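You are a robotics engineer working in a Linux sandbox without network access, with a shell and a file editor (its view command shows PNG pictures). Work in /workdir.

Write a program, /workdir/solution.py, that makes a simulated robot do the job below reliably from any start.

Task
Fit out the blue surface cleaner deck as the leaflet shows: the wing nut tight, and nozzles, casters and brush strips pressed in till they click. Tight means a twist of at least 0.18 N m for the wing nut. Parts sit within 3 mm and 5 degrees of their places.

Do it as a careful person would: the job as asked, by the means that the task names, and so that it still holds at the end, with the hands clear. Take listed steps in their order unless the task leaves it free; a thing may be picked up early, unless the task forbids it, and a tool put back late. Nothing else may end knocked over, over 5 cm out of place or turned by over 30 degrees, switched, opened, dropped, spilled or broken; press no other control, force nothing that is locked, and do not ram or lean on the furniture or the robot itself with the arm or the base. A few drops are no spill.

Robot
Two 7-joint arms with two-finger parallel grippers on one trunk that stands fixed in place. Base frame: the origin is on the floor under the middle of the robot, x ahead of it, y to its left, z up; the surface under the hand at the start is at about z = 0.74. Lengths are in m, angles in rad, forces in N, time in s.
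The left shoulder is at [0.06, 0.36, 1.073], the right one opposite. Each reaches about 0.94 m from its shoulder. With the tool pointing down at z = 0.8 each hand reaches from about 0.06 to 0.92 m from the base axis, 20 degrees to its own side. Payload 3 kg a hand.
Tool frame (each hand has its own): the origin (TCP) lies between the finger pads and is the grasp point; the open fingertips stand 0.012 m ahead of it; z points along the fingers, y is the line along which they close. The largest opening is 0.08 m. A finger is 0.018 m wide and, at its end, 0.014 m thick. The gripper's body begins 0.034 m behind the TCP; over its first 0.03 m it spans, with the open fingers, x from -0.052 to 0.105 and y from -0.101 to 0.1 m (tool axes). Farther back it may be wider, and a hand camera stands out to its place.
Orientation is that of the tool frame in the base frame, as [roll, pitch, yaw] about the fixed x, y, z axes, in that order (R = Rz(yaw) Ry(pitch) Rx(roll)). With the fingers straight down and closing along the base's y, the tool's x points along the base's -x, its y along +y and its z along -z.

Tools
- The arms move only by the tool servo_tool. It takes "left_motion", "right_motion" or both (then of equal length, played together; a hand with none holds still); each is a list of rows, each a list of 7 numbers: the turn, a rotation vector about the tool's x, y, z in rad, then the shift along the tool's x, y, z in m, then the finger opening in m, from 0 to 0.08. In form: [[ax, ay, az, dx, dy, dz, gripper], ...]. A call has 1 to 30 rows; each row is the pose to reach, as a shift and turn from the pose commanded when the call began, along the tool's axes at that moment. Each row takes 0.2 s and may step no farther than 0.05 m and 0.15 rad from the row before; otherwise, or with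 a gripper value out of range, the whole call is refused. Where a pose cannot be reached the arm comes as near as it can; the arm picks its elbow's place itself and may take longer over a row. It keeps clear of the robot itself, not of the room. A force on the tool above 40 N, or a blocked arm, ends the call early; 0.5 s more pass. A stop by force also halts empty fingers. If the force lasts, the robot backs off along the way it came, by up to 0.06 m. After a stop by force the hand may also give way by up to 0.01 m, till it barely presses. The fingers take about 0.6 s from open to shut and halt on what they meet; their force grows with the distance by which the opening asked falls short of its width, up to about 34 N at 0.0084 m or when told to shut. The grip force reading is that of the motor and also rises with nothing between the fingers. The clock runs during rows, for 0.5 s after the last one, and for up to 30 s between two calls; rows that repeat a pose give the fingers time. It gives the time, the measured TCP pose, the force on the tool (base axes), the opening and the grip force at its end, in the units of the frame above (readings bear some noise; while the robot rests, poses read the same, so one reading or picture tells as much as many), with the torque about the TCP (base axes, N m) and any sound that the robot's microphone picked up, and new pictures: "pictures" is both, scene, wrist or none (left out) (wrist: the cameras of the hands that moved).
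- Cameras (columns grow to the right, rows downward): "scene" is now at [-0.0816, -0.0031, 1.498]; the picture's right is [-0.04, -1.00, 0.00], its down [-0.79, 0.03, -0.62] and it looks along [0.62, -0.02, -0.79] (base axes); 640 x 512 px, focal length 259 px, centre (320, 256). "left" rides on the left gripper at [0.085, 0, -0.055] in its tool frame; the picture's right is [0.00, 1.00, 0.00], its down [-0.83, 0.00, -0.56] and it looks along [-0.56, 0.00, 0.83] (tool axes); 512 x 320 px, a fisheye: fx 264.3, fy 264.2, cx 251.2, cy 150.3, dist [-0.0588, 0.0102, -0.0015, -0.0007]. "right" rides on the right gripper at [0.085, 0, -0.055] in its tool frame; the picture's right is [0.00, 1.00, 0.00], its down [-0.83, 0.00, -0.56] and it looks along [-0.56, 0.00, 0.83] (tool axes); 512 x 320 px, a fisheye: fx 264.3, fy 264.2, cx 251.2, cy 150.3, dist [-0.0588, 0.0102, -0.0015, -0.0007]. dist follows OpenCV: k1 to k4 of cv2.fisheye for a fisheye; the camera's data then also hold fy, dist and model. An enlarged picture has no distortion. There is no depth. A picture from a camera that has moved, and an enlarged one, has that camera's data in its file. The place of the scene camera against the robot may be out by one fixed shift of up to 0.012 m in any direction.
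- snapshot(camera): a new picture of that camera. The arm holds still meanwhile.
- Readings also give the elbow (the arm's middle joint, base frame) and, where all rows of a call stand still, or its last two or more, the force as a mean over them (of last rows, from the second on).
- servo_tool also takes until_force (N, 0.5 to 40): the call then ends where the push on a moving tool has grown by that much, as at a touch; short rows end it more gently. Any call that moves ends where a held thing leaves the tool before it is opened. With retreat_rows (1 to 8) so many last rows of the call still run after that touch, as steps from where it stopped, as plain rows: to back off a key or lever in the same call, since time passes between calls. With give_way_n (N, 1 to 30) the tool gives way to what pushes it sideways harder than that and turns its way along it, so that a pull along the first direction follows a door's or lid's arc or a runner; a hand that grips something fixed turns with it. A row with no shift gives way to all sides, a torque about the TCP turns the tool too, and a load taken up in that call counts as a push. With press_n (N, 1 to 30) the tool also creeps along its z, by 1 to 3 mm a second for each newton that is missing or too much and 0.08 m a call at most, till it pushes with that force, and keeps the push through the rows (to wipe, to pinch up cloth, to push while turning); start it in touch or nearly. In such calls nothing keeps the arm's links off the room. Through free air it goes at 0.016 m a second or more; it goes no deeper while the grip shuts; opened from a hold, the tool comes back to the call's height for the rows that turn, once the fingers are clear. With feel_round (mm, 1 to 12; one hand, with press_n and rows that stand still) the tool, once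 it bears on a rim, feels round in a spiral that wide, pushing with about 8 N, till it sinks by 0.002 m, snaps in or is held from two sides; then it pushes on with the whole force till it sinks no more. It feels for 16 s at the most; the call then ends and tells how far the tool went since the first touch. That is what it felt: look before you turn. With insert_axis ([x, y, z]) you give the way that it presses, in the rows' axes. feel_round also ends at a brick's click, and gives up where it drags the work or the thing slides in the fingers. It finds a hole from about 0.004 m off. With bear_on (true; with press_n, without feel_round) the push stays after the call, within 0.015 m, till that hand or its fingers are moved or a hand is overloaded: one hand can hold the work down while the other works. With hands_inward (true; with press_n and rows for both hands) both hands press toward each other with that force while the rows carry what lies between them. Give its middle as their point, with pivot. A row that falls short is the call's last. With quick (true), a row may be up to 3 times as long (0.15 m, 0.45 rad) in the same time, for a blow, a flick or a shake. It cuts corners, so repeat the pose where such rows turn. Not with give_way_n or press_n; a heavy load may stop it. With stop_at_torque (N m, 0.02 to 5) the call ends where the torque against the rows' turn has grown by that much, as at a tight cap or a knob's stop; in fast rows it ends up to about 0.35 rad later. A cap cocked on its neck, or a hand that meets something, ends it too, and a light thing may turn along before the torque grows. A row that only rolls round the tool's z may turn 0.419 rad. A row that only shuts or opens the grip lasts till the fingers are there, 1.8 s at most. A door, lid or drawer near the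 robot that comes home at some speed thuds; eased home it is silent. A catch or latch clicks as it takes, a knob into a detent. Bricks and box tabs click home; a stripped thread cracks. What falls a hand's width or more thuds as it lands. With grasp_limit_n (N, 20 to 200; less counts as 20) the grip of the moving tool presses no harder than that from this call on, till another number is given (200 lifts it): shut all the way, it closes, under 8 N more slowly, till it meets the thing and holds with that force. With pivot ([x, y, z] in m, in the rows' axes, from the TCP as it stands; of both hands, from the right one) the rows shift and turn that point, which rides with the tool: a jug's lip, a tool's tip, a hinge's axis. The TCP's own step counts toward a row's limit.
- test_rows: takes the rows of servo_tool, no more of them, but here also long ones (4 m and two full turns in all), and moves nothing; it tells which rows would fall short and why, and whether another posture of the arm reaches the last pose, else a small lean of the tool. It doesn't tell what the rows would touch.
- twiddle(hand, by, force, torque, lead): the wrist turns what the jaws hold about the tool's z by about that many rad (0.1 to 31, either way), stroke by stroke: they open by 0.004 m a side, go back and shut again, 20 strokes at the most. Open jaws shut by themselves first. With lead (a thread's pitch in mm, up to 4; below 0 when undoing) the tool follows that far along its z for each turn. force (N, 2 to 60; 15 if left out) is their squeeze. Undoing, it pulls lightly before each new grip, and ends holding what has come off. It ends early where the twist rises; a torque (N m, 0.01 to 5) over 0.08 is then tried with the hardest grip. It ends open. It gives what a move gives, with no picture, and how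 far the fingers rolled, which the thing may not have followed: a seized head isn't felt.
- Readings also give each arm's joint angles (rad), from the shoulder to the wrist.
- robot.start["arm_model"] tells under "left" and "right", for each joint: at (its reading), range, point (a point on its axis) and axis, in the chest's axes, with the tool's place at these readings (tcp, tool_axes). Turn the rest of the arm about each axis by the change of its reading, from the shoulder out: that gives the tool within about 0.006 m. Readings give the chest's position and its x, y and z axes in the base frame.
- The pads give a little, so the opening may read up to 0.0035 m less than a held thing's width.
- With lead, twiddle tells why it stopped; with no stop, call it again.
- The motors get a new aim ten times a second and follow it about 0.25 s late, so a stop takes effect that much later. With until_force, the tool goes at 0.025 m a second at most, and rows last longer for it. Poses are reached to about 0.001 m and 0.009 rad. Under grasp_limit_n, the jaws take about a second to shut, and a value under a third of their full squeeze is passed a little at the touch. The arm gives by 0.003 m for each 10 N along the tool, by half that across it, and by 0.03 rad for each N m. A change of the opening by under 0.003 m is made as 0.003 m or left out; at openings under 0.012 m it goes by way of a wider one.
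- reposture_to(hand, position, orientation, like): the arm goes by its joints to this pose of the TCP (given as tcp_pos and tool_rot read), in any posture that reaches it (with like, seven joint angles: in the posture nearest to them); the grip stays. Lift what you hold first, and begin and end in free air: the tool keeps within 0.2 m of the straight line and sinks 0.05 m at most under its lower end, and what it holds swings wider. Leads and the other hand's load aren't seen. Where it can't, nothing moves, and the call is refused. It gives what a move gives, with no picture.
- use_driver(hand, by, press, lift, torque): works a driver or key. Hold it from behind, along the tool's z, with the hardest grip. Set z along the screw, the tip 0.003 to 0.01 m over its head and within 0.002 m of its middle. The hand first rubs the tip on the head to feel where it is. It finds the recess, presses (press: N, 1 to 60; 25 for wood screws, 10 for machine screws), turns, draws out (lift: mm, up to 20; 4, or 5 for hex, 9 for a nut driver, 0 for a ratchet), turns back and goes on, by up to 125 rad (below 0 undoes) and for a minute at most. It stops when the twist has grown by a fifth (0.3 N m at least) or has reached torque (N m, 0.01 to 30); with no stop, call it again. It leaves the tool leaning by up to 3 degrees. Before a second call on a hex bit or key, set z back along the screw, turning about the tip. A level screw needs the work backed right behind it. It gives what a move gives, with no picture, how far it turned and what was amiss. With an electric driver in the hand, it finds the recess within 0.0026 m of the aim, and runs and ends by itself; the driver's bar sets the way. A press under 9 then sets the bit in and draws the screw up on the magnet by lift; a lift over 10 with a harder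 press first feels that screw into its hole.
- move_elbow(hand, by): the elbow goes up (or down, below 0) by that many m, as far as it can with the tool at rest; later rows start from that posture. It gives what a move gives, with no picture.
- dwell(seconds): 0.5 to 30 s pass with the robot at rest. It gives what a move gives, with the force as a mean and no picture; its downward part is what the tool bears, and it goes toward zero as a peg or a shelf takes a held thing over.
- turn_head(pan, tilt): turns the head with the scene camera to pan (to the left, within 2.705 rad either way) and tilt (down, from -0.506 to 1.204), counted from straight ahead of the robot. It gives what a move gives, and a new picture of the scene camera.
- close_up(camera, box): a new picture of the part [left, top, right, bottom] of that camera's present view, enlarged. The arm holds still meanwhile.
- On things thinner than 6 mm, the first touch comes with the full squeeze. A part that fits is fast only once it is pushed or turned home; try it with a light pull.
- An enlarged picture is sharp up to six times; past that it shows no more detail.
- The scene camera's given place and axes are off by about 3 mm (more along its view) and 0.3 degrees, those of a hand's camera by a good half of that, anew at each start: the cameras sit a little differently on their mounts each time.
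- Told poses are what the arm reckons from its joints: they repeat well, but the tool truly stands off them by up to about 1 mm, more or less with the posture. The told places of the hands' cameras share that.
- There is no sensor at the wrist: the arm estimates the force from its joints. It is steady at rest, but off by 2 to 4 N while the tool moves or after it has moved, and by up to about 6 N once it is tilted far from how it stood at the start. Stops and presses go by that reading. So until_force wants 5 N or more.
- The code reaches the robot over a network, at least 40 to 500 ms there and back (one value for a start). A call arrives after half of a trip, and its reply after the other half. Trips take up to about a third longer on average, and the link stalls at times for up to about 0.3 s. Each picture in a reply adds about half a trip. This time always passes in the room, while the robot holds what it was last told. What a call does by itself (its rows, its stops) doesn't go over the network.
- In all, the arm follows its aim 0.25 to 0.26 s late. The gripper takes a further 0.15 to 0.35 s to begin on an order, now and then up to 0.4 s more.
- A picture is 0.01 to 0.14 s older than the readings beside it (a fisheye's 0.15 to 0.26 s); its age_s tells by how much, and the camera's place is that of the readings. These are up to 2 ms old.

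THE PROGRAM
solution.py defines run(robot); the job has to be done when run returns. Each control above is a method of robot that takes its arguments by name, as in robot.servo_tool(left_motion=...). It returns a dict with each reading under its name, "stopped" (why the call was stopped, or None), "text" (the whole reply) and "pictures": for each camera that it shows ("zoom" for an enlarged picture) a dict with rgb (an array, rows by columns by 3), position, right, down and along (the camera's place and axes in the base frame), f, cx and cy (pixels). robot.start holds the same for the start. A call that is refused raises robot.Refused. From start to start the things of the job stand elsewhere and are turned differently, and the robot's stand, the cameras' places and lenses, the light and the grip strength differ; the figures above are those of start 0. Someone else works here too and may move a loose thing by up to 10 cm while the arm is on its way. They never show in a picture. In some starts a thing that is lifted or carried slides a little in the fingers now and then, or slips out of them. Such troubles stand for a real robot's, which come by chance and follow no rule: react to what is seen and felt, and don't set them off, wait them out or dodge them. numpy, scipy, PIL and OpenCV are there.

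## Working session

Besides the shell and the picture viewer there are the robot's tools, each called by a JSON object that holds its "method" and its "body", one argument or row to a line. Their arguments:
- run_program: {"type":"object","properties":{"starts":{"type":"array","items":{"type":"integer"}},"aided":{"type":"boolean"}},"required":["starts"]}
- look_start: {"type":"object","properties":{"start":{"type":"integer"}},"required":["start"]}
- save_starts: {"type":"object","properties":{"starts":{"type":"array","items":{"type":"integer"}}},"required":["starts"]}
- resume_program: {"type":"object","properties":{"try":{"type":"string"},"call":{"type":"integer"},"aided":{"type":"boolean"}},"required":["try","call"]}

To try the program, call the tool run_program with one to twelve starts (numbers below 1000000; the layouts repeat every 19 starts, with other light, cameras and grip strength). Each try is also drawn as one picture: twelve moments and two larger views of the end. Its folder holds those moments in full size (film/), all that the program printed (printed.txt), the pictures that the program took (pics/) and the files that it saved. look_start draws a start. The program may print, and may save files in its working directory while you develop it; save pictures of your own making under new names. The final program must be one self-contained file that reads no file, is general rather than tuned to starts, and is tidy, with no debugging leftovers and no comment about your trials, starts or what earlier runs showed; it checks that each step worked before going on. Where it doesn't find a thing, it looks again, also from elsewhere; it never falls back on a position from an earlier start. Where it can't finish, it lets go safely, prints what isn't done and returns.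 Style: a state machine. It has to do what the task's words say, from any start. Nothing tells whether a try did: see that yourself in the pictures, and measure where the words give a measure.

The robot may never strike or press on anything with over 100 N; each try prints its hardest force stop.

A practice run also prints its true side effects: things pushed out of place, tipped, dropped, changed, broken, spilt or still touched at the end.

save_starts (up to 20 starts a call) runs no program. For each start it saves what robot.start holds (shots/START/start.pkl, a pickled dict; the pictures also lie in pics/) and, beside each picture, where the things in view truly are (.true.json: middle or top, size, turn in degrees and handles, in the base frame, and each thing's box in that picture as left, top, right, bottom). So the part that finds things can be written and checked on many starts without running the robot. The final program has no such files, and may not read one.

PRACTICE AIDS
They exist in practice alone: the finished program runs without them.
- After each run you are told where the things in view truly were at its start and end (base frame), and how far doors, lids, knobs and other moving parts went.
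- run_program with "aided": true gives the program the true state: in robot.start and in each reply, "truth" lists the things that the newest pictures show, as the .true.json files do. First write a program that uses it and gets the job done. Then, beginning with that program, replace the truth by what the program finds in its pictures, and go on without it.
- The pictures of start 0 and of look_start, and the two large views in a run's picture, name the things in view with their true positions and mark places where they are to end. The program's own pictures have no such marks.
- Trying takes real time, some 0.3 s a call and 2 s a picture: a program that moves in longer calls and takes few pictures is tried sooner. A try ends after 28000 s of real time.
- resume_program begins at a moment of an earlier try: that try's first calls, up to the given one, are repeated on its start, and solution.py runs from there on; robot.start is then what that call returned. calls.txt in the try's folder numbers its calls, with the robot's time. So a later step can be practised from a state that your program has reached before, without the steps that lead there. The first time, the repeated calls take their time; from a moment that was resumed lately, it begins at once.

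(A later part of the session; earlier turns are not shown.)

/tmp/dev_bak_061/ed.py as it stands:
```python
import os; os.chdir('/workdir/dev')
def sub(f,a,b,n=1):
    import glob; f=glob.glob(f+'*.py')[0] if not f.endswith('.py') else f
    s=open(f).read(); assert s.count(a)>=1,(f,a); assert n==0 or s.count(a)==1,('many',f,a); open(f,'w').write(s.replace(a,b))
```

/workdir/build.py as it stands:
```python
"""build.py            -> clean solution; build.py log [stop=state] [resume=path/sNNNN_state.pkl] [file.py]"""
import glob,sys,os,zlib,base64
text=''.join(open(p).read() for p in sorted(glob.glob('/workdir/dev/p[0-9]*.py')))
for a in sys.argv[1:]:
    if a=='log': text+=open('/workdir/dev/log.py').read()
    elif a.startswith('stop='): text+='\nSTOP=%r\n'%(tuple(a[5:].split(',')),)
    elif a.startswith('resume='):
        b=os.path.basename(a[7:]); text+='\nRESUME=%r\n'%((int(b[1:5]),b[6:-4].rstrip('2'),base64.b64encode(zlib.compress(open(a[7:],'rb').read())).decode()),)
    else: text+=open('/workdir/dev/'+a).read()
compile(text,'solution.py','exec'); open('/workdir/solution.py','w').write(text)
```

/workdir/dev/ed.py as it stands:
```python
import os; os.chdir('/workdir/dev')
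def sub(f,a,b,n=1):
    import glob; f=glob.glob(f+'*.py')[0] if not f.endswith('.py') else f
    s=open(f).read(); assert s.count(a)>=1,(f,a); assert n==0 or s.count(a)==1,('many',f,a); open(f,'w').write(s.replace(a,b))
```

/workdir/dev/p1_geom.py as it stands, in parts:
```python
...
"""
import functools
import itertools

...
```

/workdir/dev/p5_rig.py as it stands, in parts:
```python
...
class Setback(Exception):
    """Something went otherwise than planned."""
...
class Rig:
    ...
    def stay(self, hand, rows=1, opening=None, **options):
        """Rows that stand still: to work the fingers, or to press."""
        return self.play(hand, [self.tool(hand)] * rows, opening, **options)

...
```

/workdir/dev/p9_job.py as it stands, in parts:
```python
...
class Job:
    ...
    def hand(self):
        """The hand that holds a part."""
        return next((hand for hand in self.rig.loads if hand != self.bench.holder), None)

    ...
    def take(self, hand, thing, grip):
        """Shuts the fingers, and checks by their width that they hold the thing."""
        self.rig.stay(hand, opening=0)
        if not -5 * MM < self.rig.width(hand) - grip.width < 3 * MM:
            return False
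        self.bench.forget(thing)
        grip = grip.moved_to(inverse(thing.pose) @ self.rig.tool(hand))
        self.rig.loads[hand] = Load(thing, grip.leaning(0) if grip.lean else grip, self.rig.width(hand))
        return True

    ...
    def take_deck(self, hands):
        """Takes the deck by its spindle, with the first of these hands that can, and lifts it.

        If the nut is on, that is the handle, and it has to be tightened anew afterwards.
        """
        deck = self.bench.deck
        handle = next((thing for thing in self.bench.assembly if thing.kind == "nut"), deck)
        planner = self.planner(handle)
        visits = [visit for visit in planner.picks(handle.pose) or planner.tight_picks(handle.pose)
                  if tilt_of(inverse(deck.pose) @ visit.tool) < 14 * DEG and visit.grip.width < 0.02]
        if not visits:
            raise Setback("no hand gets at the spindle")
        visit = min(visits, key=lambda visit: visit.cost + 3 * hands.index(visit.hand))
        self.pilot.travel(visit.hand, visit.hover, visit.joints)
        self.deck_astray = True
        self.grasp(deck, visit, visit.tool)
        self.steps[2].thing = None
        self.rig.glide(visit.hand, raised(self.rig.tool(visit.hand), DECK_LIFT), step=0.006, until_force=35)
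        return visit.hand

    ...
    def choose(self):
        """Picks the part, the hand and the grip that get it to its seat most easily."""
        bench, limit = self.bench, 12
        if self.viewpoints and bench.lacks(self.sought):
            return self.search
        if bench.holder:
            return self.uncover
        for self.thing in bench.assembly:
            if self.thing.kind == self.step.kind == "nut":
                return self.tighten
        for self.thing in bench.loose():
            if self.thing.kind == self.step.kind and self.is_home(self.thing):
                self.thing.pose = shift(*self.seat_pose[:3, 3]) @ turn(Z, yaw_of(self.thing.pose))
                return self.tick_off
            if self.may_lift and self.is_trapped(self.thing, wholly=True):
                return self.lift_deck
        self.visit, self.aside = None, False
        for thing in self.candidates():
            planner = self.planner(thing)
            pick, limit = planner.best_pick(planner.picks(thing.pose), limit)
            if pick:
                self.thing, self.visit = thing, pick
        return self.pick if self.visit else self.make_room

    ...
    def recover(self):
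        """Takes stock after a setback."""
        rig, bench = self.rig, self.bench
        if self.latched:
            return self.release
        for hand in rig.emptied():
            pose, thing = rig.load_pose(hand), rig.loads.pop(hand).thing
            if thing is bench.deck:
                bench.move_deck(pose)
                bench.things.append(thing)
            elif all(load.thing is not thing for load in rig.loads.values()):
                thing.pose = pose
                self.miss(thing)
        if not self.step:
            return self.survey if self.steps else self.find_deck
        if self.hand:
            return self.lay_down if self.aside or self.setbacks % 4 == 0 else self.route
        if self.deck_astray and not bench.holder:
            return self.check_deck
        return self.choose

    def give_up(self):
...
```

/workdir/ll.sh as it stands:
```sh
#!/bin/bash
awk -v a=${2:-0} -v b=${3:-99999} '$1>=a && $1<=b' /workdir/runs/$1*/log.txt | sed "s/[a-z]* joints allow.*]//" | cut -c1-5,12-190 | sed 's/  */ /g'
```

{"method": "run_program", "body": {
  "starts": [511,512,513,514]
}}

```text
start 511: the program ran to its end; ended at 1601 s after 692 calls; force stops 0; side effects: none; picture: runs/064_start511/film.png
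truly, at the start (base frame, m): ball bearing middle [0.505, -0.174, 0.744], turned -45.0 degrees; spray bar middle [0.59, -0.475, 0.749], turned 140.0 degrees; wing nut middle [0.371, -0.302, 0.747], turned 88.0 degrees; cleaner nozzle middle [0.365, -0.388, 0.75], turned -91.0 degrees; cleaner nozzle middle [0.447, -0.241, 0.75], turned 142.0 degrees; stem caster middle [0.333, -0.048, 0.753], turned -106.0 degrees; stem caster middle [0.694, -0.163, 0.753], turned -3.0 degrees; stem caster middle [0.337, -0.142, 0.753], turned 162.0 degrees; stem caster middle [0.747, -0.343, 0.753], turned 129.0 degrees; brush strip middle [0.527, 0.13, 0.758], turned -8.0 degrees; brush strip middle [0.55, 0.382, 0.758], turned 169.0 degrees; brush strip middle [0.387, 0.203, 0.758], turned -93.0 degrees; brush strip middle [0.63, 0.229, 0.758], turned 173.0 degrees; parts block middle [0.545, -0.325, 0.751], turned -90.0 degrees; leaflet middle [0.852, 0.029, 0.873], turned -88.0 degrees; cleaner deck middle [0.515, -0.07, 0.79], turned -90.0 degrees
truly, at the end (base frame, m): ball bearing middle [0.514, -0.07, 0.796], turned -106.0 degrees; spray bar middle [0.515, -0.07, 0.81], turned 89.0 degrees; wing nut middle [0.515, -0.07, 0.827], turned 69.0 degrees; cleaner nozzle middle [0.516, 0.022, 0.82], turned 15.0 degrees; cleaner nozzle middle [0.514, -0.162, 0.82], turned -116.0 degrees; stem caster middle [0.632, -0.192, 0.82], turned -91.0 degrees; stem caster middle [0.397, -0.192, 0.82], turned -90.0 degrees; stem caster middle [0.397, 0.043, 0.82], turned -91.0 degrees; stem caster middle [0.632, 0.043, 0.82], turned -91.0 degrees; brush strip middle [0.404, -0.07, 0.827], turned 89.0 degrees; brush strip middle [0.515, 0.041, 0.827], turned 0.0 degrees; brush strip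 middle [0.515, -0.18, 0.827], turned 179.0 degrees; brush strip middle [0.625, -0.07, 0.827], turned -90.0 degrees; pressure knob middle [0.54, 0.63, 0.825], turned -90.0 degrees; scrap tray middle [0.51, 0.83, 0.753], turned -90.0 degrees; new piston middle [0.48, 0.465, 0.772], turned -90.0 degrees
bearing fitted
bar fitted
nut fitted
nozzle fitted
nozzle fitted
caster fitted
caster fitted
caster fitted
caster fitted
strip fitted
strip fitted
strip fitted
strip fitted
all parts are fitted

start 512: the program ran to its end; ended at 1149 s after 541 calls; force stops 0; side effects: none; picture: runs/064_start512/film.png
truly, at the start (base frame, m): ball bearing middle [0.298, -0.003, 0.744], turned -107.0 degrees; spray bar middle [0.555, -0.465, 0.749], turned -83.0 degrees; wing nut middle [0.298, -0.314, 0.747], turned 174.0 degrees; cleaner nozzle middle [0.286, -0.245, 0.75], turned 0.0 degrees; cleaner nozzle middle [0.314, -0.185, 0.75], turned -167.0 degrees; stem caster middle [0.707, -0.344, 0.753], turned -31.0 degrees; stem caster middle [0.383, -0.231, 0.776], turned 28.0 degrees; stem caster middle [0.449, -0.362, 0.753], turned 92.0 degrees; stem caster middle [0.703, -0.253, 0.753], turned -20.0 degrees; brush strip middle [0.449, 0.17, 0.758], turned 6.0 degrees; brush strip middle [0.417, 0.244, 0.758], turned 2.0 degrees; brush strip middle [0.555, 0.33, 0.758], turned -2.0 degrees; brush strip middle [0.458, 0.42, 0.758], turned -7.0 degrees; parts block middle [0.486, -0.247, 0.751], turned -92.0 degrees; leaflet middle [0.769, 0.038, 0.873], turned -91.0 degrees; cleaner deck middle [0.465, -0.02, 0.79], turned -90.0 degrees
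truly, at the end (base frame, m): ball bearing middle [0.465, -0.02, 0.796], turned 43.0 degrees; spray bar middle [0.465, -0.02, 0.81], turned -90.0 degrees; wing nut middle [0.465, -0.02, 0.827], turned 63.0 degrees; cleaner nozzle middle [0.465, -0.112, 0.82], turned -166.0 degrees; cleaner nozzle middle [0.466, 0.072, 0.82], turned 180.0 degrees; stem caster middle [0.583, 0.092, 0.82], turned -90.0 degrees; stem caster middle [0.582, -0.142, 0.82], turned -90.0 degrees; stem caster middle [0.347, -0.142, 0.82], turned -90.0 degrees; stem caster middle [0.348, 0.093, 0.82], turned -90.0 degrees; brush strip middle [0.354, -0.02, 0.827], turned 89.0 degrees; brush strip middle [0.465, 0.091, 0.827], turned 0.0 degrees; brush strip middle [0.576, -0.02, 0.827], turned -90.0 degrees; brush strip middle [0.465, -0.131, 0.827], turned 180.0 degrees; pressure knob middle [0.49, 0.68, 0.825], turned -90.0 degrees; new piston middle [0.43, 0.515, 0.772], turned -90.0 degrees; piston collar middle [0.43, 0.515, 0.747], turned -90.0 degrees
bearing fitted
bar fitted
nut fitted
nozzle fitted
nozzle fitted
caster fitted
caster fitted
caster fitted
caster fitted
strip fitted
strip fitted
strip fitted
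strip fitted
all parts are fitted

start 513: the program ran to its end; ended at 1195 s after 518 calls; force stops 0; side effects: sc caster2 is still touched; picture: runs/064_start513/film.png
truly, at the start (base frame, m): ball bearing middle [0.351, -0.114, 0.744], turned 125.0 degrees; spray bar middle [0.569, -0.439, 0.749], turned 0.0 degrees; wing nut middle [0.401, -0.32, 0.747], turned -104.0 degrees; cleaner nozzle middle [0.668, -0.521, 0.75], turned 29.0 degrees; cleaner nozzle middle [0.344, -0.249, 0.75], turned 151.0 degrees; stem caster middle [0.699, -0.168, 0.753], turned 82.0 degrees; stem caster middle [0.4, -0.412, 0.753], turned -102.0 degrees; stem caster middle [0.564, -0.251, 0.753], turned -111.0 degrees; stem caster middle [0.536, -0.506, 0.753], turned -33.0 degrees; brush strip middle [0.415, 0.113, 0.758], turned -3.0 degrees; brush strip middle [0.514, 0.182, 0.758], turned -3.0 degrees; brush strip middle [0.51, 0.238, 0.758], turned 0.0 degrees; brush strip middle [0.526, 0.368, 0.758], turned -3.0 degrees; parts block middle [0.545, -0.325, 0.751], turned -90.0 degrees; cleaner deck middle [0.515, -0.07, 0.79], turned -90.0 degrees
truly, at the end (base frame, m): ball bearing middle [0.513, 0.192, 0.797], turned -73.0 degrees; spray bar middle [0.513, 0.192, 0.811], turned 75.0 degrees; wing nut middle [0.512, 0.193, 0.828], turned 13.0 degrees; cleaner nozzle middle [0.537, 0.281, 0.821], turned 180.0 degrees; cleaner nozzle middle [0.488, 0.104, 0.821], turned -76.0 degrees; stem caster middle [0.429, 0.333, 0.815], turned -106.0 degrees; stem caster middle [0.592, 0.044, 0.827], turned -106.0 degrees; stem caster middle [0.317, -0.67, 1.071], turned -47.0 degrees; stem caster middle [0.655, 0.27, 0.826], turned -106.0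 degrees; brush strip middle [0.415, 0.113, 0.758], turned -2.0 degrees; brush strip middle [0.525, 0.217, 0.758], turned -5.0 degrees; brush strip middle [0.509, 0.23, 0.758], turned 1.0 degrees; brush strip middle [0.526, 0.368, 0.759], turned -3.0 degrees; pressure knob middle [0.54, 0.63, 0.825], turned -90.0 degrees; scrap tray middle [0.51, 0.83, 0.753], turned -90.0 degrees; new piston middle [0.48, 0.465, 0.772], turned -90.0 degrees
bearing fitted
bar fitted
nut fitted
nozzle fitted
nozzle fitted
caster fitted
caster fitted
caster fitted
pick: the fingers did not get hold of the caster
pick: the deck has slipped out of the left hand
lower_deck: the fingers did not get hold of the deck
lower_deck: no hand gets at the spindle
lower_deck: no hand gets at the spindle
lower_deck: no hand gets at the spindle
lower_deck: no hand gets at the spindle
lower_deck: no hand gets at the spindle
not done: nut, caster, strip, strip, strip, strip

start 514: the program ran to its end; ended at 1368 s after 668 calls; force stops 0; side effects: none; picture: runs/064_start514/film.png
truly, at the start (base frame, m): ball bearing middle [0.356, -0.334, 0.744], turned -69.0 degrees; spray bar middle [0.552, -0.438, 0.749], turned -160.0 degrees; wing nut middle [0.324, -0.455, 0.747], turned 77.0 degrees; cleaner nozzle middle [0.415, -0.423, 0.75], turned -177.0 degrees; cleaner nozzle middle [0.291, -0.288, 0.75], turned -30.0 degrees; stem caster middle [0.671, -0.199, 0.753], turned -35.0 degrees; stem caster middle [0.732, -0.295, 0.753], turned 112.0 degrees; stem caster middle [0.382, -0.189, 0.753], turned 91.0 degrees; stem caster middle [0.27, -0.182, 0.753], turned 23.0 degrees; brush strip middle [0.398, 0.415, 0.758], turned 1.0 degrees; brush strip middle [0.469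, 0.21, 0.758], turned 176.0 degrees; brush strip middle [0.46, 0.288, 0.758], turned 0.0 degrees; brush strip middle [0.46, 0.338, 0.758], turned 0.0 degrees; parts block middle [0.495, -0.275, 0.751], turned -90.0 degrees; cleaner deck middle [0.465, -0.02, 0.79], turned -90.0 degrees; leaflet middle [0.749, 0.08, 0.873], turned -99.0 degrees
truly, at the end (base frame, m): ball bearing middle [0.465, -0.02, 0.796], turned -10.0 degrees; spray bar middle [0.465, -0.02, 0.81], turned -90.0 degrees; wing nut middle [0.465, -0.02, 0.827], turned 26.0 degrees; cleaner nozzle middle [0.465, 0.072, 0.82], turned 157.0 degrees; cleaner nozzle middle [0.466, -0.112, 0.82], turned -62.0 degrees; stem caster middle [0.347, -0.142, 0.82], turned -90.0 degrees; stem caster middle [0.582, -0.142, 0.82], turned -89.0 degrees; stem caster middle [0.348, 0.093, 0.82], turned -90.0 degrees; stem caster middle [0.583, 0.092, 0.82], turned -90.0 degrees; brush strip middle [0.465, 0.091, 0.827], turned -1.0 degrees; brush strip middle [0.354, -0.02, 0.827], turned 90.0 degrees; brush strip middle [0.576, -0.02, 0.827], turned -90.0 degrees; brush strip middle [0.465, -0.131, 0.827], turned 179.0 degrees; pressure knob middle [0.49, 0.68, 0.825], turned -90.0 degrees; new piston middle [0.43, 0.515, 0.772], turned -90.0 degrees; piston collar middle [0.43, 0.515, 0.747], turned -90.0 degrees
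bearing fitted
bar fitted
pick: the nut lies otherwise than it seemed
nut fitted
nozzle fitted
nozzle fitted
caster fitted
caster fitted
caster fitted
caster fitted
strip fitted
strip fitted
pick: the strip has slipped out of the left hand
strip fitted
strip fitted
all parts are fitted
```

```bash
cd /workdir; n=$(grep -n "caster fitted" runs/064_start513/log.txt | tail -1 | awk '{print $2}'); ./ll.sh 064_start513 $n 600 | cut -c1-170 | grep -v "== \(choose\|recover\|route\)"
```

```text
 407 servo l dt 1.2 [0.3984, 0.0478, 0.879] F [1.5, -0.1, -0.9] Tz -0.07 w 0.0335 j7 -0.817 
 407 == tick_off mem ['803064', '596248']
 407 ## caster fitted
 407 == next_step
 407 == make_room
 407 == pick caster right tilt 14 cost 2.6 at [0.565, -0.243, 0.764] spot [2.0, 0.0, 14.0] w 65 aside
 408 servo l dt 31.4 [0.3983, 0.0481, 0.9805] F [1.2, -1.0, -1.7] Tz -0.06 w 0.0335 j7 -0.836 
 409 repos l dt 2.1 [0.4914, 0.4006, 1.0329] F [1.9, -1.7, -0.2] Tz -0.09 w 0.0335 j7 -0.883 
 410 repos l dt 2.2 [0.2996, 0.68, 1.0802] F [1.0, 0.6, 0.8] Tz 0.02 w 0.0335 j7 -0.92 
 411 servo l dt 1.0 [0.3, 0.6801, 1.0801] F [0.8, 0.5, 0.8] Tz 0.02 w 0.0335 j7 -0.92 
 412 repos r dt 3.2 [0.4936, -0.5119, 1.0354] F [-1.1, 2.1, 0.5] Tz 0.01 w 0.0188 j7 0.36 
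 413 repos r dt 2.5 [0.562, -0.2562, 0.9798] F [1.9, 0.7, 1.0] Tz 0.2 w 0.0188 j7 1.644 
 414 servo r dt 1.7 [0.5612, -0.257, 0.8224] F [1.4, 0.5, 0.0] Tz 0.17 w 0.0188 j7 1.326 
 415 servo r dt 1.6 [0.5613, -0.257, 0.8222] F [1.5, 0.5, 0.0] Tz 0.19 w 0.08 j7 1.326 
 416 view 416 caster 0.68/0.68/0.98 [ 0.564 -0.252 0.752]
 417 servo r dt 2.3 [0.5651, -0.2491, 0.7852] F [0.0, 0.6, -1.1] Tz -0.05 w 0.07 j7 1.283 
 418 servo r {'until_force': 10} dt 1.7 [0.5653, -0.244, 0.7637] F [-0.4, 0.9, 0.8] Tz 0.06 w 0.07 j7 1.246 
 419 servo r dt 1.7 [0.5652, -0.2442, 0.7639] F [-0.1, 1.2, 0.7] Tz 0.08 w 0.0494 j7 1.244 
 420 servo r dt 1.0 [0.5653, -0.2442, 0.7639] F [-0.1, 1.1, 0.7] Tz 0.1 w 0.0704 j7 1.244 
 421 servo r dt 1.6 [0.5626, -0.2575, 0.8224] F [0.8, -1.0, 2.1] Tz 0.13 w 0.0704 j7 1.332 
 421 - caster [ 0.564 -0.252 0.752]
 421 ## pick: the fingers did not get hold of the caster
 421 == search
 422 servo r dt 2.6 [0.5625, -0.2589, 0.9802] F [0.7, 1.6, 0.6] Tz 0.11 w 0.0704 j7 1.627 
 423 repos r dt 1.6 [0.5639, -0.291, 0.9803] F [-0.3, 1.3, -0.3] Tz -0.04 w 0.0704 j7 1.054 
 424 servo r dt 1.0 [0.5635, -0.2913, 0.9781] F [-1.1, 0.4, 0.2] Tz -0.1 w 0.0704 j7 1.052 
 425 servo r dt 1.0 [0.5631, -0.2916, 0.9781] F [-1.2, 0.4, 0.6] Tz -0.06 w 0.08 j7 1.052 
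 425 aim [ 0.05 -0.18 0.02] right
 427 + caster [ 0.571 -0.255 0.752] yaw -117 z [-0. 1. -0.1]
 427 view 426 leaflet 0.39/1.00/0.20 [ 0.856 -0.019 0.873]
 427 view 427 caster 0.63/0.63/0.80 bearing 0.25/0.25/0.97 [ 0.571 -0.255 0.752]
 427 == lift_deck
 428 repos r dt 19.6 [0.4805, -0.5252, 1.0323] F [1.2, -0.1, 0.4] Tz 0.07 w 0.08 j7 0.063 
 429 repos r dt 2.1 [0.2997, -0.6802, 1.0797] F [0.1, -0.2, 0.0] Tz 0.01 w 0.08 j7 -0.925 
 430 servo r dt 1.0 [0.3004, -0.6801, 1.0804] F [-0.1, -0.3, -0.2] Tz 0.07 w 0.08 j7 -0.916 
 431 repos l dt 2.4 [0.5768, 0.4048, 1.0523] F [1.1, -0.2, 1.0] Tz 0.05 w 0.0335 j7 -1.641 
 432 repos l dt 2.8 [0.5166, -0.0687, 0.9806] F [1.0, 0.0, -0.3] Tz -0.02 w 0.0335 j7 -2.36 
 433 servo l dt 2.1 [0.5149, -0.0701, 0.8925] F [2.0, 0.1, 0.6] Tz -0.04 w 0.0335 j7 -2.328 
 434 servo l dt 1.6 [0.5161, -0.0697, 0.8551] F [0.6, 0.2, 0.2] Tz 0.2 w 0.0306 j7 -2.316 
 435 servo l {'until_force': 10} dt 1.7 [0.5161, -0.07, 0.8332] F [1.6, 0.6, -0.6] Tz -0.14 w 0.0306 j7 -2.309 
 436 servo l dt 1.2 [0.516, -0.07, 0.8332] F [1.0, 0.5, -0.2] Tz 0.11 w 0.0142 j7 -2.297 
 436 - deck [ 0.516 -0.07 0.806]
 437 servo l {'until_force': 35} dt 2.6 [0.5159, -0.0697, 0.8783] F [1.2, -0.1, -19.9] Tz 0.0 w 0.0135 j7 -2.328 
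 438 servo l dt 6.6 [0.5163, 0.1631, 0.8781] F [1.8, -1.3, -19.8] Tz -0.07 w 0.0135 j7 -2.719 
 439 servo l dt 1.0 [0.5162, 0.1698, 0.8785] F [1.8, -0.2, -19.8] Tz -0.08 w 0.0135 j7 -2.735 
 439 == uncover
 439 == pick caster right tilt 1 cost 3.0 at [0.557, -0.241, 0.762] spot [5.0, 0.0, 29.0] w 36 aside
 440 repos r dt 14.8 [0.4928, -0.5144, 1.0372] F [0.2, 0.3, 0.3] Tz 0.11 w 0.08 j7 0.309 
 441 repos r dt 2.5 [0.5574, -0.24, 0.9796] F [0.4, -1.2, 1.6] Tz -0.03 w 0.08 j7 1.538 
 442 servo r dt 1.6 [0.5575, -0.2412, 0.8212] F [-0.1, -0.3, 0.1] Tz 0.04 w 0.08 j7 1.478 
 443 view 443 caster 0.77/0.77/0.91 [ 0.571 -0.255 0.752]
 444 servo r dt 1.9 [0.5556, -0.2419, 0.7838] F [-1.3, -0.1, -0.4] Tz -0.03 w 0.043 j7 1.456 
 445 servo r {'until_force': 10} dt 1.7 [0.5559, -0.2415, 0.7612] F [0.5, -0.3, -0.1] Tz 0.02 w 0.043 j7 1.442 
 446 servo r dt 1.1 [0.5558, -0.2412, 0.7615] F [0.6, 0.7, -1.1] Tz -0.03 w 0.0343 j7 1.447 stopped in row 1 (left hand): the held thing left the tool; the commanded pose
 446 ## pick: the deck has slipped out of the left hand
 446 == check_deck
 447 servo r dt 2.8 [0.5554, -0.2412, 0.9798] F [2.7, 0.0, -0.4] Tz 0.05 w 0.0342 j7 1.506 
 448 repos r dt 2.4 [0.4914, -0.5145, 1.0372] F [0.4, -0.6, -1.8] Tz 0.04 w 0.0342 j7 0.291 
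 449 repos r dt 2.5 [0.2995, -0.6803, 1.0803] F [-0.5, 0.0, 0.9] Tz 0.06 w 0.0343 j7 -0.923 
 450 servo r dt 1.0 [0.301, -0.6801, 1.0801] F [-0.3, 0.0, 0.3] Tz 0.12 w 0.0343 j7 -0.923 
 451 servo l dt 2.2 [0.5161, 0.1693, 0.9802] F [0.7, -0.8, -0.6] Tz -0.13 w 0.0 j7 -2.763 
 452 repos l dt 2.4 [0.4988, 0.2278, 1.1172] F [1.8, -0.4, -2.1] Tz 0.04 w 0.0 j7 -1.6 
 453 servo l dt 1.0 [0.498, 0.2277, 1.1172] F [1.7, -0.2, -2.3] Tz 0.03 w 0.0 j7 -1.599 
 454 servo l dt 1.4 [0.4981, 0.2275, 1.1172] F [1.4, -0.2, -1.9] Tz -0.02 w 0.0798 j7 -1.602 
 454 aim [-0. -0. 0.07] left
 455 view 455 
 456 servo l dt 2.3 [0.4278, 0.132, 1.106] F [2.0, 0.4, -0.9] Tz -0.27 w 0.0798 j7 -0.634 
 456 aim [-0. -0. 0.07] left
 457 view 457 
 458 repos l dt 2.4 [0.4986, 0.0484, 1.0948] F [2.2, -0.5, -2.8] Tz 0.18 w 0.0798 j7 -1.056 
 459 servo l dt 1.0 [0.4975, 0.0495, 1.0948] F [1.9, -0.7, -1.9] Tz 0.12 w 0.0798 j7 -1.056 
 459 aim [-0. -0. 0.07] left
 460 view 460 deck 0.49/0.49/0.97 [0.513 0.193 0.817]
 460 == lower_deck
 461 repos l dt 16.7 [0.2994, 0.6802, 1.0805] F [2.3, -0.7, -0.1] Tz -0.11 w 0.0798 j7 -0.927 
 462 servo l dt 1.0 [0.3006, 0.6798, 1.0795] F [1.7, -0.8, 0.4] Tz -0.07 w 0.0798 j7 -0.925 
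 463 repos r dt 3.7 [0.6296, -0.3497, 1.0367] F [0.3, 0.6, -0.2] Tz 0.12 w 0.0342 j7 0.251 
 464 repos r dt 3.1 [0.5173, 0.1887, 0.9797] F [1.5, 1.2, 0.9] Tz -0.02 w 0.0342 j7 1.398 
 465 servo r dt 1.3 [0.5171, 0.1897, 0.904] F [1.0, 1.0, -1.7] Tz -0.01 w 0.0342 j7 1.438 
 466 servo r dt 2.3 [0.5145, 0.1912, 0.8661] F [0.9, 0.4, -0.4] Tz 0.02 w 0.0345 j7 1.445 
 467 servo r {'until_force': 10} dt 1.4 [0.5154, 0.1909, 0.8599] F [1.9, -0.4, 1.4] Tz 0.09 w 0.0345 j7 1.44 stopped in row 1 (right hand): the force on the tool changed 
 468 servo r dt 0.9 [0.5154, 0.1908, 0.8599] F [2.1, -0.3, 1.6] Tz 0.1 w 0.0345 j7 1.44 
 469 servo r dt 1.6 [0.5179, 0.1904, 0.919] F [-0.1, 1.3, 0.3] Tz -0.02 w 0.0345 j7 1.412 
 469 ## lower_deck: the fingers did not get hold of the deck
 469 == check_deck
 470 servo r dt 1.6 [0.5178, 0.1901, 0.9801] F [-0.8, -0.1, -0.8] Tz 0.02 w 0.0345 j7 1.388 
 471 repos r dt 3.2 [0.6316, -0.3525, 1.045] F [2.3, -0.4, -0.5] Tz -0.02 w 0.0345 j7 0.229 
 472 repos r dt 3.1 [0.3004, -0.6798, 1.0799] F [1.1, 0.1, -0.2] Tz 0.1 w 0.0345 j7 -0.915 
 473 servo r dt 1.7 [0.2993, -0.6799, 1.0803] F [1.7, -0.1, -0.3] Tz 0.17 w 0.0345 j7 -0.929 
 474 repos l dt 3.5 [0.514, 0.2474, 1.0821] F [1.9, -0.4, 0.2] Tz -0.07 w 0.0798 j7 -1.178 
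 475 servo l dt 1.8 [0.5143, 0.2447, 1.0828] F [1.7, -0.5, -0.2] Tz -0.16 w 0.0798 j7 -1.175 
 475 aim [ 0. -0.01 0.07] left
 476 view 476 
 477 servo l dt 2.2 [0.4425, 0.1609, 1.0764] F [2.5, 1.0, -0.6] Tz -0.14 w 0.0798 j7 -0.251 
 477 aim [ 0. -0.01 0.07] left
 478 view 478 
 479 servo l dt 2.3 [0.5138, 0.067, 1.0571] F [1.4, 0.3, -1.0] Tz -0.13 w 0.0798 j7 -0.557 
 479 aim [ 0. -0.01 0.07] left
 480 view 480 deck 0.54/0.54/0.91 [0.513 0.193 0.814]
 480 == lower_deck
 480 ## lower_deck: no hand gets at the spindle
 480 == check_deck
 481 repos l dt 15.4 [0.5469, 0.2657, 1.0732] F [1.4, -1.2, 0.5] Tz -0.23 w 0.0798 j7 -0.452 
 482 servo l dt 1.0 [0.5476, 0.2652, 1.072] F [1.0, -0.5, 0.9] Tz -0.23 w 0.0798 j7 -0.45 
 482 aim [-0. -0. 0.07] left
 483 view 483 
 484 servo l dt 1.8 [0.4552, 0.1753, 1.0789] F [1.7, -0.6, 0.1] Tz -0.12 w 0.0798 j7 0.04 
 484 aim [-0. -0. 0.07] left
 485 view 485 
 486 servo l dt 2.9 [0.5457, 0.1223, 1.0729] F [1.8, 1.3, -0.4] Tz -0.27 w 0.0798 j7 1.025 
 486 aim [-0. -0. 0.07] left
 487 view 487 deck 0.67/0.67/0.93 [0.513 0.193 0.809]
 487 == lower_deck
 487 ## lower_deck: no hand gets at the spindle
 487 == check_deck
 488 repos l dt 15.1 [0.5514, 0.2839, 1.0615] F [1.3, -0.1, 0.9] Tz -0.23 w 0.0798 j7 -0.093 
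 489 servo l dt 1.0 [0.5516, 0.2837, 1.0615] F [1.2, -0.3, 0.8] Tz -0.27 w 0.0798 j7 -0.087 
 489 aim [-0. -0. 0.07] left
 490 view 490 
 491 servo l dt 1.9 [0.46, 0.1936, 1.0741] F [1.3, 0.0, 1.5] Tz -0.23 w 0.0798 j7 0.264 
 491 aim [-0. -0. 0.07] left
 492 view 492 
 493 servo l dt 2.3 [0.5452, 0.123, 1.0681] F [1.8, 0.7, 0.0] Tz 0.01 w 0.0798 j7 1.049 
 493 aim [-0. -0. 0.07] left
 494 view 494 deck 0.79/0.79/0.91 [0.513 0.193 0.807]
 494 == lower_deck
 494 ## lower_deck: no hand gets at the spindle
 494 == check_deck
 495 repos l dt 14.3 [0.5519, 0.2837, 1.0595] F [0.7, -0.9, 0.9] Tz -0.09 w 0.0798 j7 -0.086 
 496 servo l dt 1.0 [0.552, 0.2835, 1.0595] F [0.7, -1.0, 0.9] Tz -0.1 w 0.0798 j7 -0.084 
 496 aim [-0. 0. 0.07] left
 497 view 497 
 498 servo l dt 1.9 [0.4598, 0.1939, 1.0718] F [1.2, 0.4, 1.0] Tz -0.15 w 0.0798 j7 0.262 
 498 aim [-0. 0. 0.07] left
 499 view 499 
 500 servo l dt 2.2 [0.5459, 0.123, 1.0667] F [0.3, 0.0, 0.6] Tz -0.23 w 0.0798 j7 1.054 
 500 aim [-0. 0. 0.07] left
 501 view 501 deck 0.80/0.80/0.90 [0.513 0.193 0.807]
 501 == lower_deck
 501 ## lower_deck: no hand gets at the spindle
 501 == check_deck
 502 repos l dt 14.6 [0.5513, 0.2848, 1.0596] F [0.3, -0.4, -0.9] Tz -0.25 w 0.0798 j7 -0.101 
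 503 servo l dt 1.0 [0.5521, 0.2835, 1.06] F [0.1, 0.1, -0.2] Tz -0.12 w 0.0798 j7 -0.084 
 503 aim [-0. 0. 0.07] left
 504 view 504 
 505 servo l dt 1.9 [0.4599, 0.1948, 1.0734] F [2.2, 0.8, 0.8] Tz -0.31 w 0.0798 j7 0.265 
 505 aim [-0. 0. 0.07] left
 506 view 506 
 507 servo l dt 2.4 [0.5455, 0.1231, 1.067] F [1.7, 0.0, 0.3] Tz -0.26 w 0.0798 j7 1.045 
 507 aim [-0. 0. 0.07] left
 508 view 508 deck 0.80/0.80/0.90 [0.513 0.193 0.807]
 508 == lower_deck
 508 ## lower_deck: no hand gets at the spindle
 508 == check_deck
 509 repos l dt 14.7 [0.5516, 0.2835, 1.06] F [0.0, 1.4, 0.3] Tz -0.04 w 0.0798 j7 -0.084 
 510 servo l dt 1.0 [0.5516, 0.2844, 1.0588] F [-0.3, 0.8, 1.0] Tz -0.05 w 0.0798 j7 -0.091 
 510 aim [-0. 0. 0.07] left
 511 view 511 
 512 servo l dt 1.9 [0.4607, 0.1935, 1.0726] F [2.0, 1.0, -0.6] Tz -0.23 w 0.0798 j7 0.26 
 512 aim [-0. 0. 0.07] left
 513 view 513 
 514 servo l dt 2.3 [0.5465, 0.1232, 1.0665] F [1.7, 0.5, 0.0] Tz -0.09 w 0.0798 j7 1.056 
 514 aim [-0. 0. 0.07] left
 515 view 515 deck 0.77/0.77/0.90 [0.514 0.193 0.807]
 515 == give_up
 515 == finish mem ['803064', '596256']
 515 ## not done: nut, caster, strip, strip, strip, strip
 516 repos l dt 14.5 [0.5231, 0.4673, 1.0805] F [0.1, -0.1, -0.8] Tz -0.27 w 0.0798 j7 0.068 
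 517 repos l dt 2.2 [0.3001, 0.6797, 1.0799] F [2.6, 0.3, -0.9] Tz -0.12 w 0.0798 j7 -0.918 
 518 servo l dt 1.0 [0.3005, 0.6796, 1.0799] F [2.7, 0.2, -0.8] Tz -0.12 w 0.0798 j7 -0.916 
 518 end clock 1195.4
```

View /workdir/runs/064_start513/film.png

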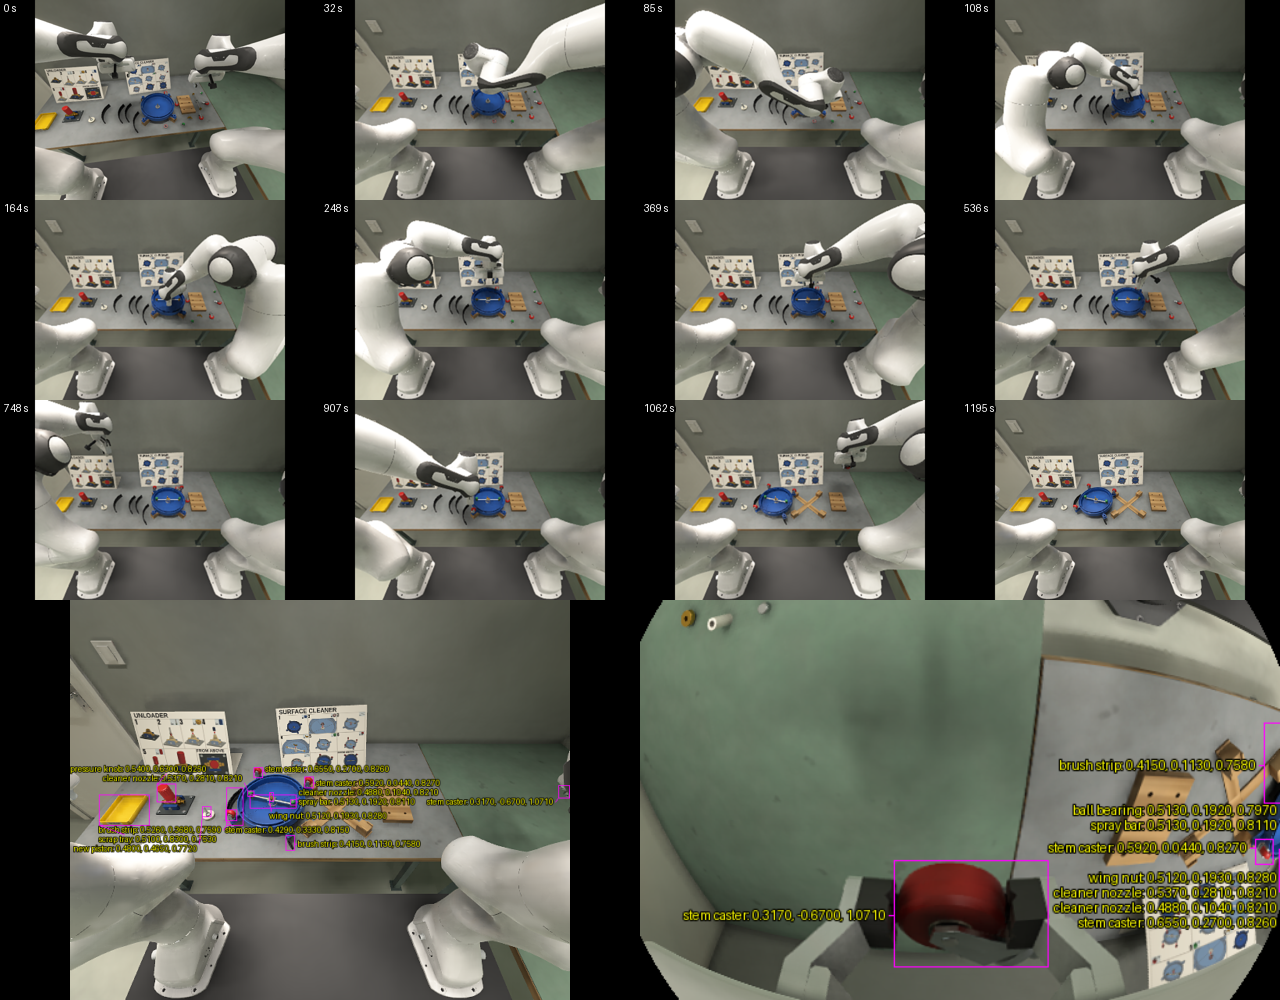

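```bash
cd /workdir/dev; sed -n 1,22p p1_geom.py; python - <<'E'
from ed import *
sub('p9','''        """Shuts the fingers, and checks by their width that they hold the thing."""
        self.rig.stay(hand, opening=0)
''','''        """Shuts the fingers, and checks by their width that they hold the thing, whatever befalls the other hand."""
        with contextlib.suppress(Setback):
            self.rig.stay(hand, opening=0)
''')
sub('p9','''        if not visits:
            raise Setback("no hand gets at the spindle")''','''        if not visits:
            self.pilot.failed, self.bench.snags = [], []
            raise Setback("no hand gets at the spindle")''')
sub('p9','''        if self.hand:
            return self.lay_down if self.aside or self.setbacks % 4 == 0 else self.route
        if self.deck_astray and not bench.holder:
            return self.check_deck
        return self.choose
''','''        if self.hand:
            return self.lay_down if self.aside or self.setbacks % 4 == 0 else self.route
        return self.choose
''')
sub('p9','''        bench, limit = self.bench, 12
        if self.viewpoints and''','''        bench, limit = self.bench, 12
        if self.deck_astray and not bench.holder:
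            return self.check_deck
        if self.viewpoints and''')
sub('p1','import functools\n','import contextlib\nimport functools\n')
E
sed -n 60,135p p7_plan.py; sed -n 225,305p p7_plan.py
```

```text
"""Fits out the surface cleaner deck as its leaflet shows.

Order: bearing, spray bar, wing nut, two nozzles, four casters, four brush strips.
Things are found by colour and placed by fitting their shapes to the edges in
enlarged hand camera pictures.  A planner picks grips that clear the bench, and
stands lying parts upright by passing them from one hand to the other.  The job
itself is the state machine in the class Job at the end of the file.

Lengths are in m, except in the drawings of the shapes, which are in mm.
"""
import functools
import itertools

import cv2
import numpy as np
from scipy.spatial import ConvexHull, cKDTree
from scipy.spatial.distance import cdist
from scipy.spatial.transform import Rotation

MM = 0.001
DEG = np.pi / 180
X, Y, Z = np.eye(3)
            joints = self.arms[hand].postures(pose, self.margin)
            strain = self.arms[hand].strain(joints)
            best = np.argsort(strain)[:12:2]
            self.postures[key] = joints[best], strain[best]
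        return self.postures[key]

    def least_strain(self, hand, pose):
        return self.easiest(hand, pose)[1].min(initial=np.inf)

    def posture(self, hand, poses):
        """Strain and posture at the first pose, from which the arm can follow on through the others."""
        arm = self.arms[hand]
        joints, strain = self.easiest(hand, poses[-1])
        if not len(joints) or any(who == hand and alike(poses[0], pose) for who, pose in self.failed):
            return None
        good = self.room.arm_clear(arm, joints)
        for pose in poses[-2::-1]:
            joints, reached = arm.track(joints, pose, self.margin)
            good &= reached
        if not good.any():
            return None
        strain = np.where(good, np.maximum(strain, arm.strain(joints)), np.inf)
        return strain.min(), joints[strain.argmin()]

    def straddles(self, grip, opening):
        """Whether the pads, and nothing else of the hand, meet the part."""
        local = carry(inverse(grip.pose), self.shape.cloud)
        spot = carry(inverse(grip.pose), grip.spot)
        gaps = hand_gaps(local, opening, grip.width + 1.5 * MM)
        return abs(spot[0]) < 8 * MM and -6 * MM < spot[2] < 10 * MM and gaps[:3].min() > 0 and gaps[3:].min() > 3 * MM

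    def picks(self, part, grips=None):
        """The ways to take the part from where it lies, with any grip or one of these, best first."""
        visits, support = [], carry(part, self.shape.corners)[:, 2].min()
        for grip in GRIPS[self.kind] if grips is None else grips:
            tool = part @ grip.pose
            if tilt_of(tool) > 53 * DEG or abs(tool[2, 1]) > 0.15 or grip.lean:
                continue
            spot = carry(part, grip.spot)
            tool = turn_about(spot, rotvec_of(swing(tool[:3, 1], tool[:3, 1] * [1, 1, 0]))) @ tool
            tool = raised(tool, max(support + 1.2 * MM - carry(tool, PAD)[:, 2].min(), 0))
            grip = grip.moved_to(inverse(part) @ tool)
            for play, cost in ((16 * MM, 0), (10 * MM, 0.3), (6 * MM, 1)):
                opening = grip.width + play
                room = self.room.hand_room(tool, opening, grip.width)
                if room > 0 and self.straddles(grip, opening):
                    break
            else:
                continue
            if not all(self.room.hand_room(backed(tool, back), opening) > 0 for back in (0.015, 0.035, HOVER)):
                continue
            cost += grip.cost + (tilt_of(tool) / (45 * DEG)) ** 2
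            for hand in self.hands:
                found = self.posture(hand, [backed(tool, HOVER), tool])
                if found:
                    visits.append(Visit(hand, grip, tool, opening, backed(tool, HOVER), found[1], cost + found[0]))
        return sorted(visits, key=lambda visit: visit.cost)

    def setting(self, hand, grip, part, rise):
        """The visit that sets the part down from above at that pose, if there is room and reach."""
        tool, opening = part @ grip.pose, min(grip.width + 10 * MM, OPEN)
        key = (hand, grip.width, *np.round(tool[:3].ravel(), 4) + 0.0)
        if key not in self.settings:
            poses = [tool, raised(tool, rise / 2), raised(tool, rise), backed(tool, 0.02), backed(tool, 0.045)]
            clear = all(self.room.hand_room(pose, opening, grip.width) > -self.slack for pose in poses)
            self.settings[key] = clear and self.posture(hand, [raised(tool, rise), backed(tool, 0.045), tool])
        found = self.settings[key]
        return found and Visit(hand, grip, tool, opening, raised(tool, rise), found[1], found[0] + grip.awkwardness)

    def seating(self, hand, grip):
        """The best way to put the part in its place with this grip."""
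        if not grip.fitting:
            return None
        strains = [self.least_strain(hand, seat @ grip.pose) for seat in self.seats]
        visits = (self.setting(hand, grip, self.seats[k], self.rise) for k in np.argsort(strains) if strains[k] < np.inf)
        return next(filter(None, visits), None)
        local = carry(inverse(tool), cloud)
        between = local[(np.abs(local[:, 0]) < 10 * MM) & (np.abs(local[:, 2] + 11 * MM) < 24 * MM), 1]
        spot = carry(inverse(tool), spot)
        widest = grip.width + 8 * MM + 0.03 * grip.lean
        if not len(between) or np.ptp(between) > widest or abs(spot[0]) > 8 * MM or spot[2] > 10.5 * MM:
            return -1, tool, OPEN
        tool, opening = tool @ shift(y=(between.max() + between.min()) / 2), np.ptp(between) + 5 * MM
        own = hand_gaps(carry(inverse(tool), cloud), opening)[3:].min() - 2 * MM
        return min(own, *(self.room.hand_room(backed(tool, back), opening, grip.width) for back in (0, 0.02))), tool, opening

    def tight_picks(self, part):
        """Less sure ways to take a part from a tight place, those with the most room first."""
        starts, visits, chance = [], [], np.random.default_rng(0)
        for grip in GRIPS[self.kind]:
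            tool = part @ grip.pose
            if tilt_of(tool) < 55 * DEG and min(self.least_strain(hand, tool) for hand in self.hands) < 9:
                for knobs in cuboid((0,), (-0.9, 0, 0.9), (0.7,)):
                    knobs = np.append([0, 0], knobs)
                    starts.append((self.tight_grip(part, grip, knobs)[0], grip, knobs))
        for room, grip, knobs in sorted(starts, key=lambda start: -start[0])[:16]:
            for spread in np.linspace(0.8, 0.1, 60):
                trial = np.clip(knobs + spread * chance.standard_normal(5) * (chance.random(5) < 0.6), -1, 1)
                room, knobs = max((room, knobs), (self.tight_grip(part, grip, trial)[0], trial), key=lambda pair: pair[0])
            _, tool, opening = self.tight_grip(part, grip, knobs)
            if room > 0 and all(self.room.hand_room(backed(tool, back), opening) > 0 for back in (0.04, HOVER)):
                grip = Grip(inverse(part) @ tool, grip.spot, grip.width, grip.cost + 3 * abs(tool[2, 1]), False, grip.lean)
                for hand in self.hands:
                    found = self.posture(hand, [backed(tool, HOVER), tool])
                    if found:
                        cost = found[0] + grip.cost + max(8 - 2 * room / MM, 0)
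                        visits.append(Visit(hand, grip, tool, opening, backed(tool, HOVER), found[1], cost))
        return sorted(visits, key=lambda visit: visit.cost)

    def touches(self, part):
        """Poses in which the shut fingertips rest on top of the part, with their costs, best first."""
        cloud, centre, found = carry(part, self.shape.cloud), carry(part, self.shape.centre), []
        steps = np.arange(-4, 5) * 4 * MM
        for offset, yaw in itertools.product(cuboid(steps, steps, (0,)), np.arange(12) * 30 * DEG):
            tool = shift(*centre + offset) @ turn(Z, yaw) @ DOWN
            beyond = (np.abs(carry(inverse(tool), cloud)[:, :2]) - [9 * MM, 13 * MM]).max(axis=1)
            top = cloud[beyond < -2.5 * MM, 2].max(initial=0)
            if top > max(cloud[beyond < MM, 2].max(initial=0) - 1.5 * MM, centre[2]):
                tool = raised(tool, top + 0.013 - centre[2])
                room = self.room.hand_room(tool, 0)
                if room > 0:
                    found.append((100 * (norm(offset) + cloud[:, 2].max() - top - 3 * min(room, 3 * MM)), tool))
        return sorted(found, key=lambda touch: touch[0])

    def drags(self, part):
        """Ways to draw a small part out of a tight place by pressing on its top."""
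        if self.shape.radius > 0.06:
            return []
        cloud, touches, drags = carry(part, self.shape.cloud), self.touches(part)[:24], []
        walls = Room(TABLE, [self.room.cloud[self.room.cloud[:, 2] > cloud[:, 2].min() + 4 * MM]])
        for way in (0.035 * heading(k * 22.5 * DEG) for k in range(16)):
            gaps = [walls.gap(cloud + share * way, 0.04) for share in np.linspace(0, 1, 8)]
            opens = min(gaps) > min(gaps[0], 3 * MM) - MM and gaps[-1] > gaps[0] + 0.01
            for (cost, tool), hand in itertools.product(touches, self.hands) if opens else ():
                poses = [raised(tool, HOVER), tool, shift(*way / 2) @ tool, shift(*way) @ tool]
                found = all(self.room.hand_room(pose, 0) > 0 for pose in poses) and self.posture(hand, poses)
                if found:
                    drags.append(Drag(hand, tool, way, found[1], cost + found[0] - 100 * gaps[-1]))
        return drags

    def layings(self, hand, grip, rests, spots, each):
        """The ways to put the part down with much room round it, resting in one of these ways; so many at each spot."""
        for rest, least, spot in itertools.product(rests, (0.029, 0.012), spots):
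            visits = []
            for yaw in np.arange(12) * 30 * DEG if tilt_of(rest @ grip.pose) < 66 * DEG else ():
                part = turn(Z, yaw) @ rest
                tips = carry(part @ grip.pose, hand_corners(grip.width + 10 * MM)[0])[:, 2].min()
                lowest = min(carry(part, self.shape.corners)[:, 2].min(), tips - MM)
                part = shift(*spot - [*carry(part, self.shape.centre)[:2], lowest]) @ part
                if self.room.gap(carry(part, self.shape.cloud[::5])) > least:
                    visits.append(self.setting(hand, grip, part, 0.05))
            yield from sorted(filter(None, visits), key=lambda visit: visit.cost)[:each]

    def useful(self, layings, directly):
        """The first of these layings from which the part gets to its seat, if asked without changing hands."""
        grips = [grip for grip in self.fitting if any(self.seating(hand, grip) for hand in self.hands)] if directly else None
        return next((visit for visit in layings if self.best_pick(self.picks(visit.part, grips), 8)[0]), None)
```

```bash
cd /workdir; ls runs/064_start513/s043*; python build.py log resume=runs/064_start513/s0439_pick.pkl
```

```text
runs/064_start513/s0439_pick.pkl
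runs/064_start513/s0439_uncover.pkl
```

{"method": "resume_program", "body": {
  "try": "064_start513",
  "call": 439
}}

```text
start 513: the program ran to its end; ended at 1387 s after 159 calls; force stops 1, the hardest at 40 N; side effects: none; picture: runs/065_start513/film.png
truly, at the start (base frame, m): ball bearing middle [0.351, -0.114, 0.744], turned 125.0 degrees; spray bar middle [0.569, -0.439, 0.749], turned 0.0 degrees; wing nut middle [0.401, -0.32, 0.747], turned -104.0 degrees; cleaner nozzle middle [0.668, -0.521, 0.75], turned 29.0 degrees; cleaner nozzle middle [0.344, -0.249, 0.75], turned 151.0 degrees; stem caster middle [0.699, -0.168, 0.753], turned 82.0 degrees; stem caster middle [0.4, -0.412, 0.753], turned -102.0 degrees; stem caster middle [0.564, -0.251, 0.753], turned -111.0 degrees; stem caster middle [0.536, -0.506, 0.753], turned -33.0 degrees; brush strip middle [0.415, 0.113, 0.758], turned -3.0 degrees; brush strip middle [0.514, 0.182, 0.758], turned -3.0 degrees; brush strip middle [0.51, 0.238, 0.758], turned 0.0 degrees; brush strip middle [0.526, 0.368, 0.758], turned -3.0 degrees; parts block middle [0.545, -0.325, 0.751], turned -90.0 degrees; cleaner deck middle [0.515, -0.07, 0.79], turned -90.0 degrees
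truly, at the end (base frame, m): ball bearing middle [0.52, -0.077, 0.796], turned -74.0 degrees; spray bar middle [0.52, -0.078, 0.81], turned 74.0 degrees; wing nut middle [0.52, -0.077, 0.827], turned 13.0 degrees; cleaner nozzle middle [0.546, 0.011, 0.82], turned 178.0 degrees; cleaner nozzle middle [0.494, -0.166, 0.82], turned -77.0 degrees; stem caster middle [0.443, 0.064, 0.822], turned -74.0 degrees; stem caster middle [0.597, -0.228, 0.82], turned -107.0 degrees; stem caster middle [0.57, -0.254, 0.753], turned -117.0 degrees; stem caster middle [0.665, -0.003, 0.82], turned -107.0 degrees; brush strip middle [0.415, 0.113, 0.758], turned -3.0 degrees; brush strip middle [0.514, 0.182, 0.758], turned -3.0 degrees; brush strip middle [0.51, 0.238, 0.758], turned 0.0 degrees; brush strip middle [0.526, 0.368, 0.758], turned -3.0 degrees; pressure knob middle [0.54, 0.63, 0.825], turned -90.0 degrees; scrap tray middle [0.51, 0.83, 0.753], turned -90.0 degrees; new piston middle [0.48, 0.465, 0.772], turned -90.0 degrees
pick: the deck has slipped out of the left hand
lower_deck: the deck has slipped out of the right hand
lower_deck: the fingers did not get hold of the deck
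lower_deck: the deck has slipped out of the right hand
lower_deck: the deck has slipped out of the right hand
lower_deck: the fingers did not get hold of the deck
lower_deck: the fingers did not get hold of the deck
not done: nut, caster, strip, strip, strip, strip
```

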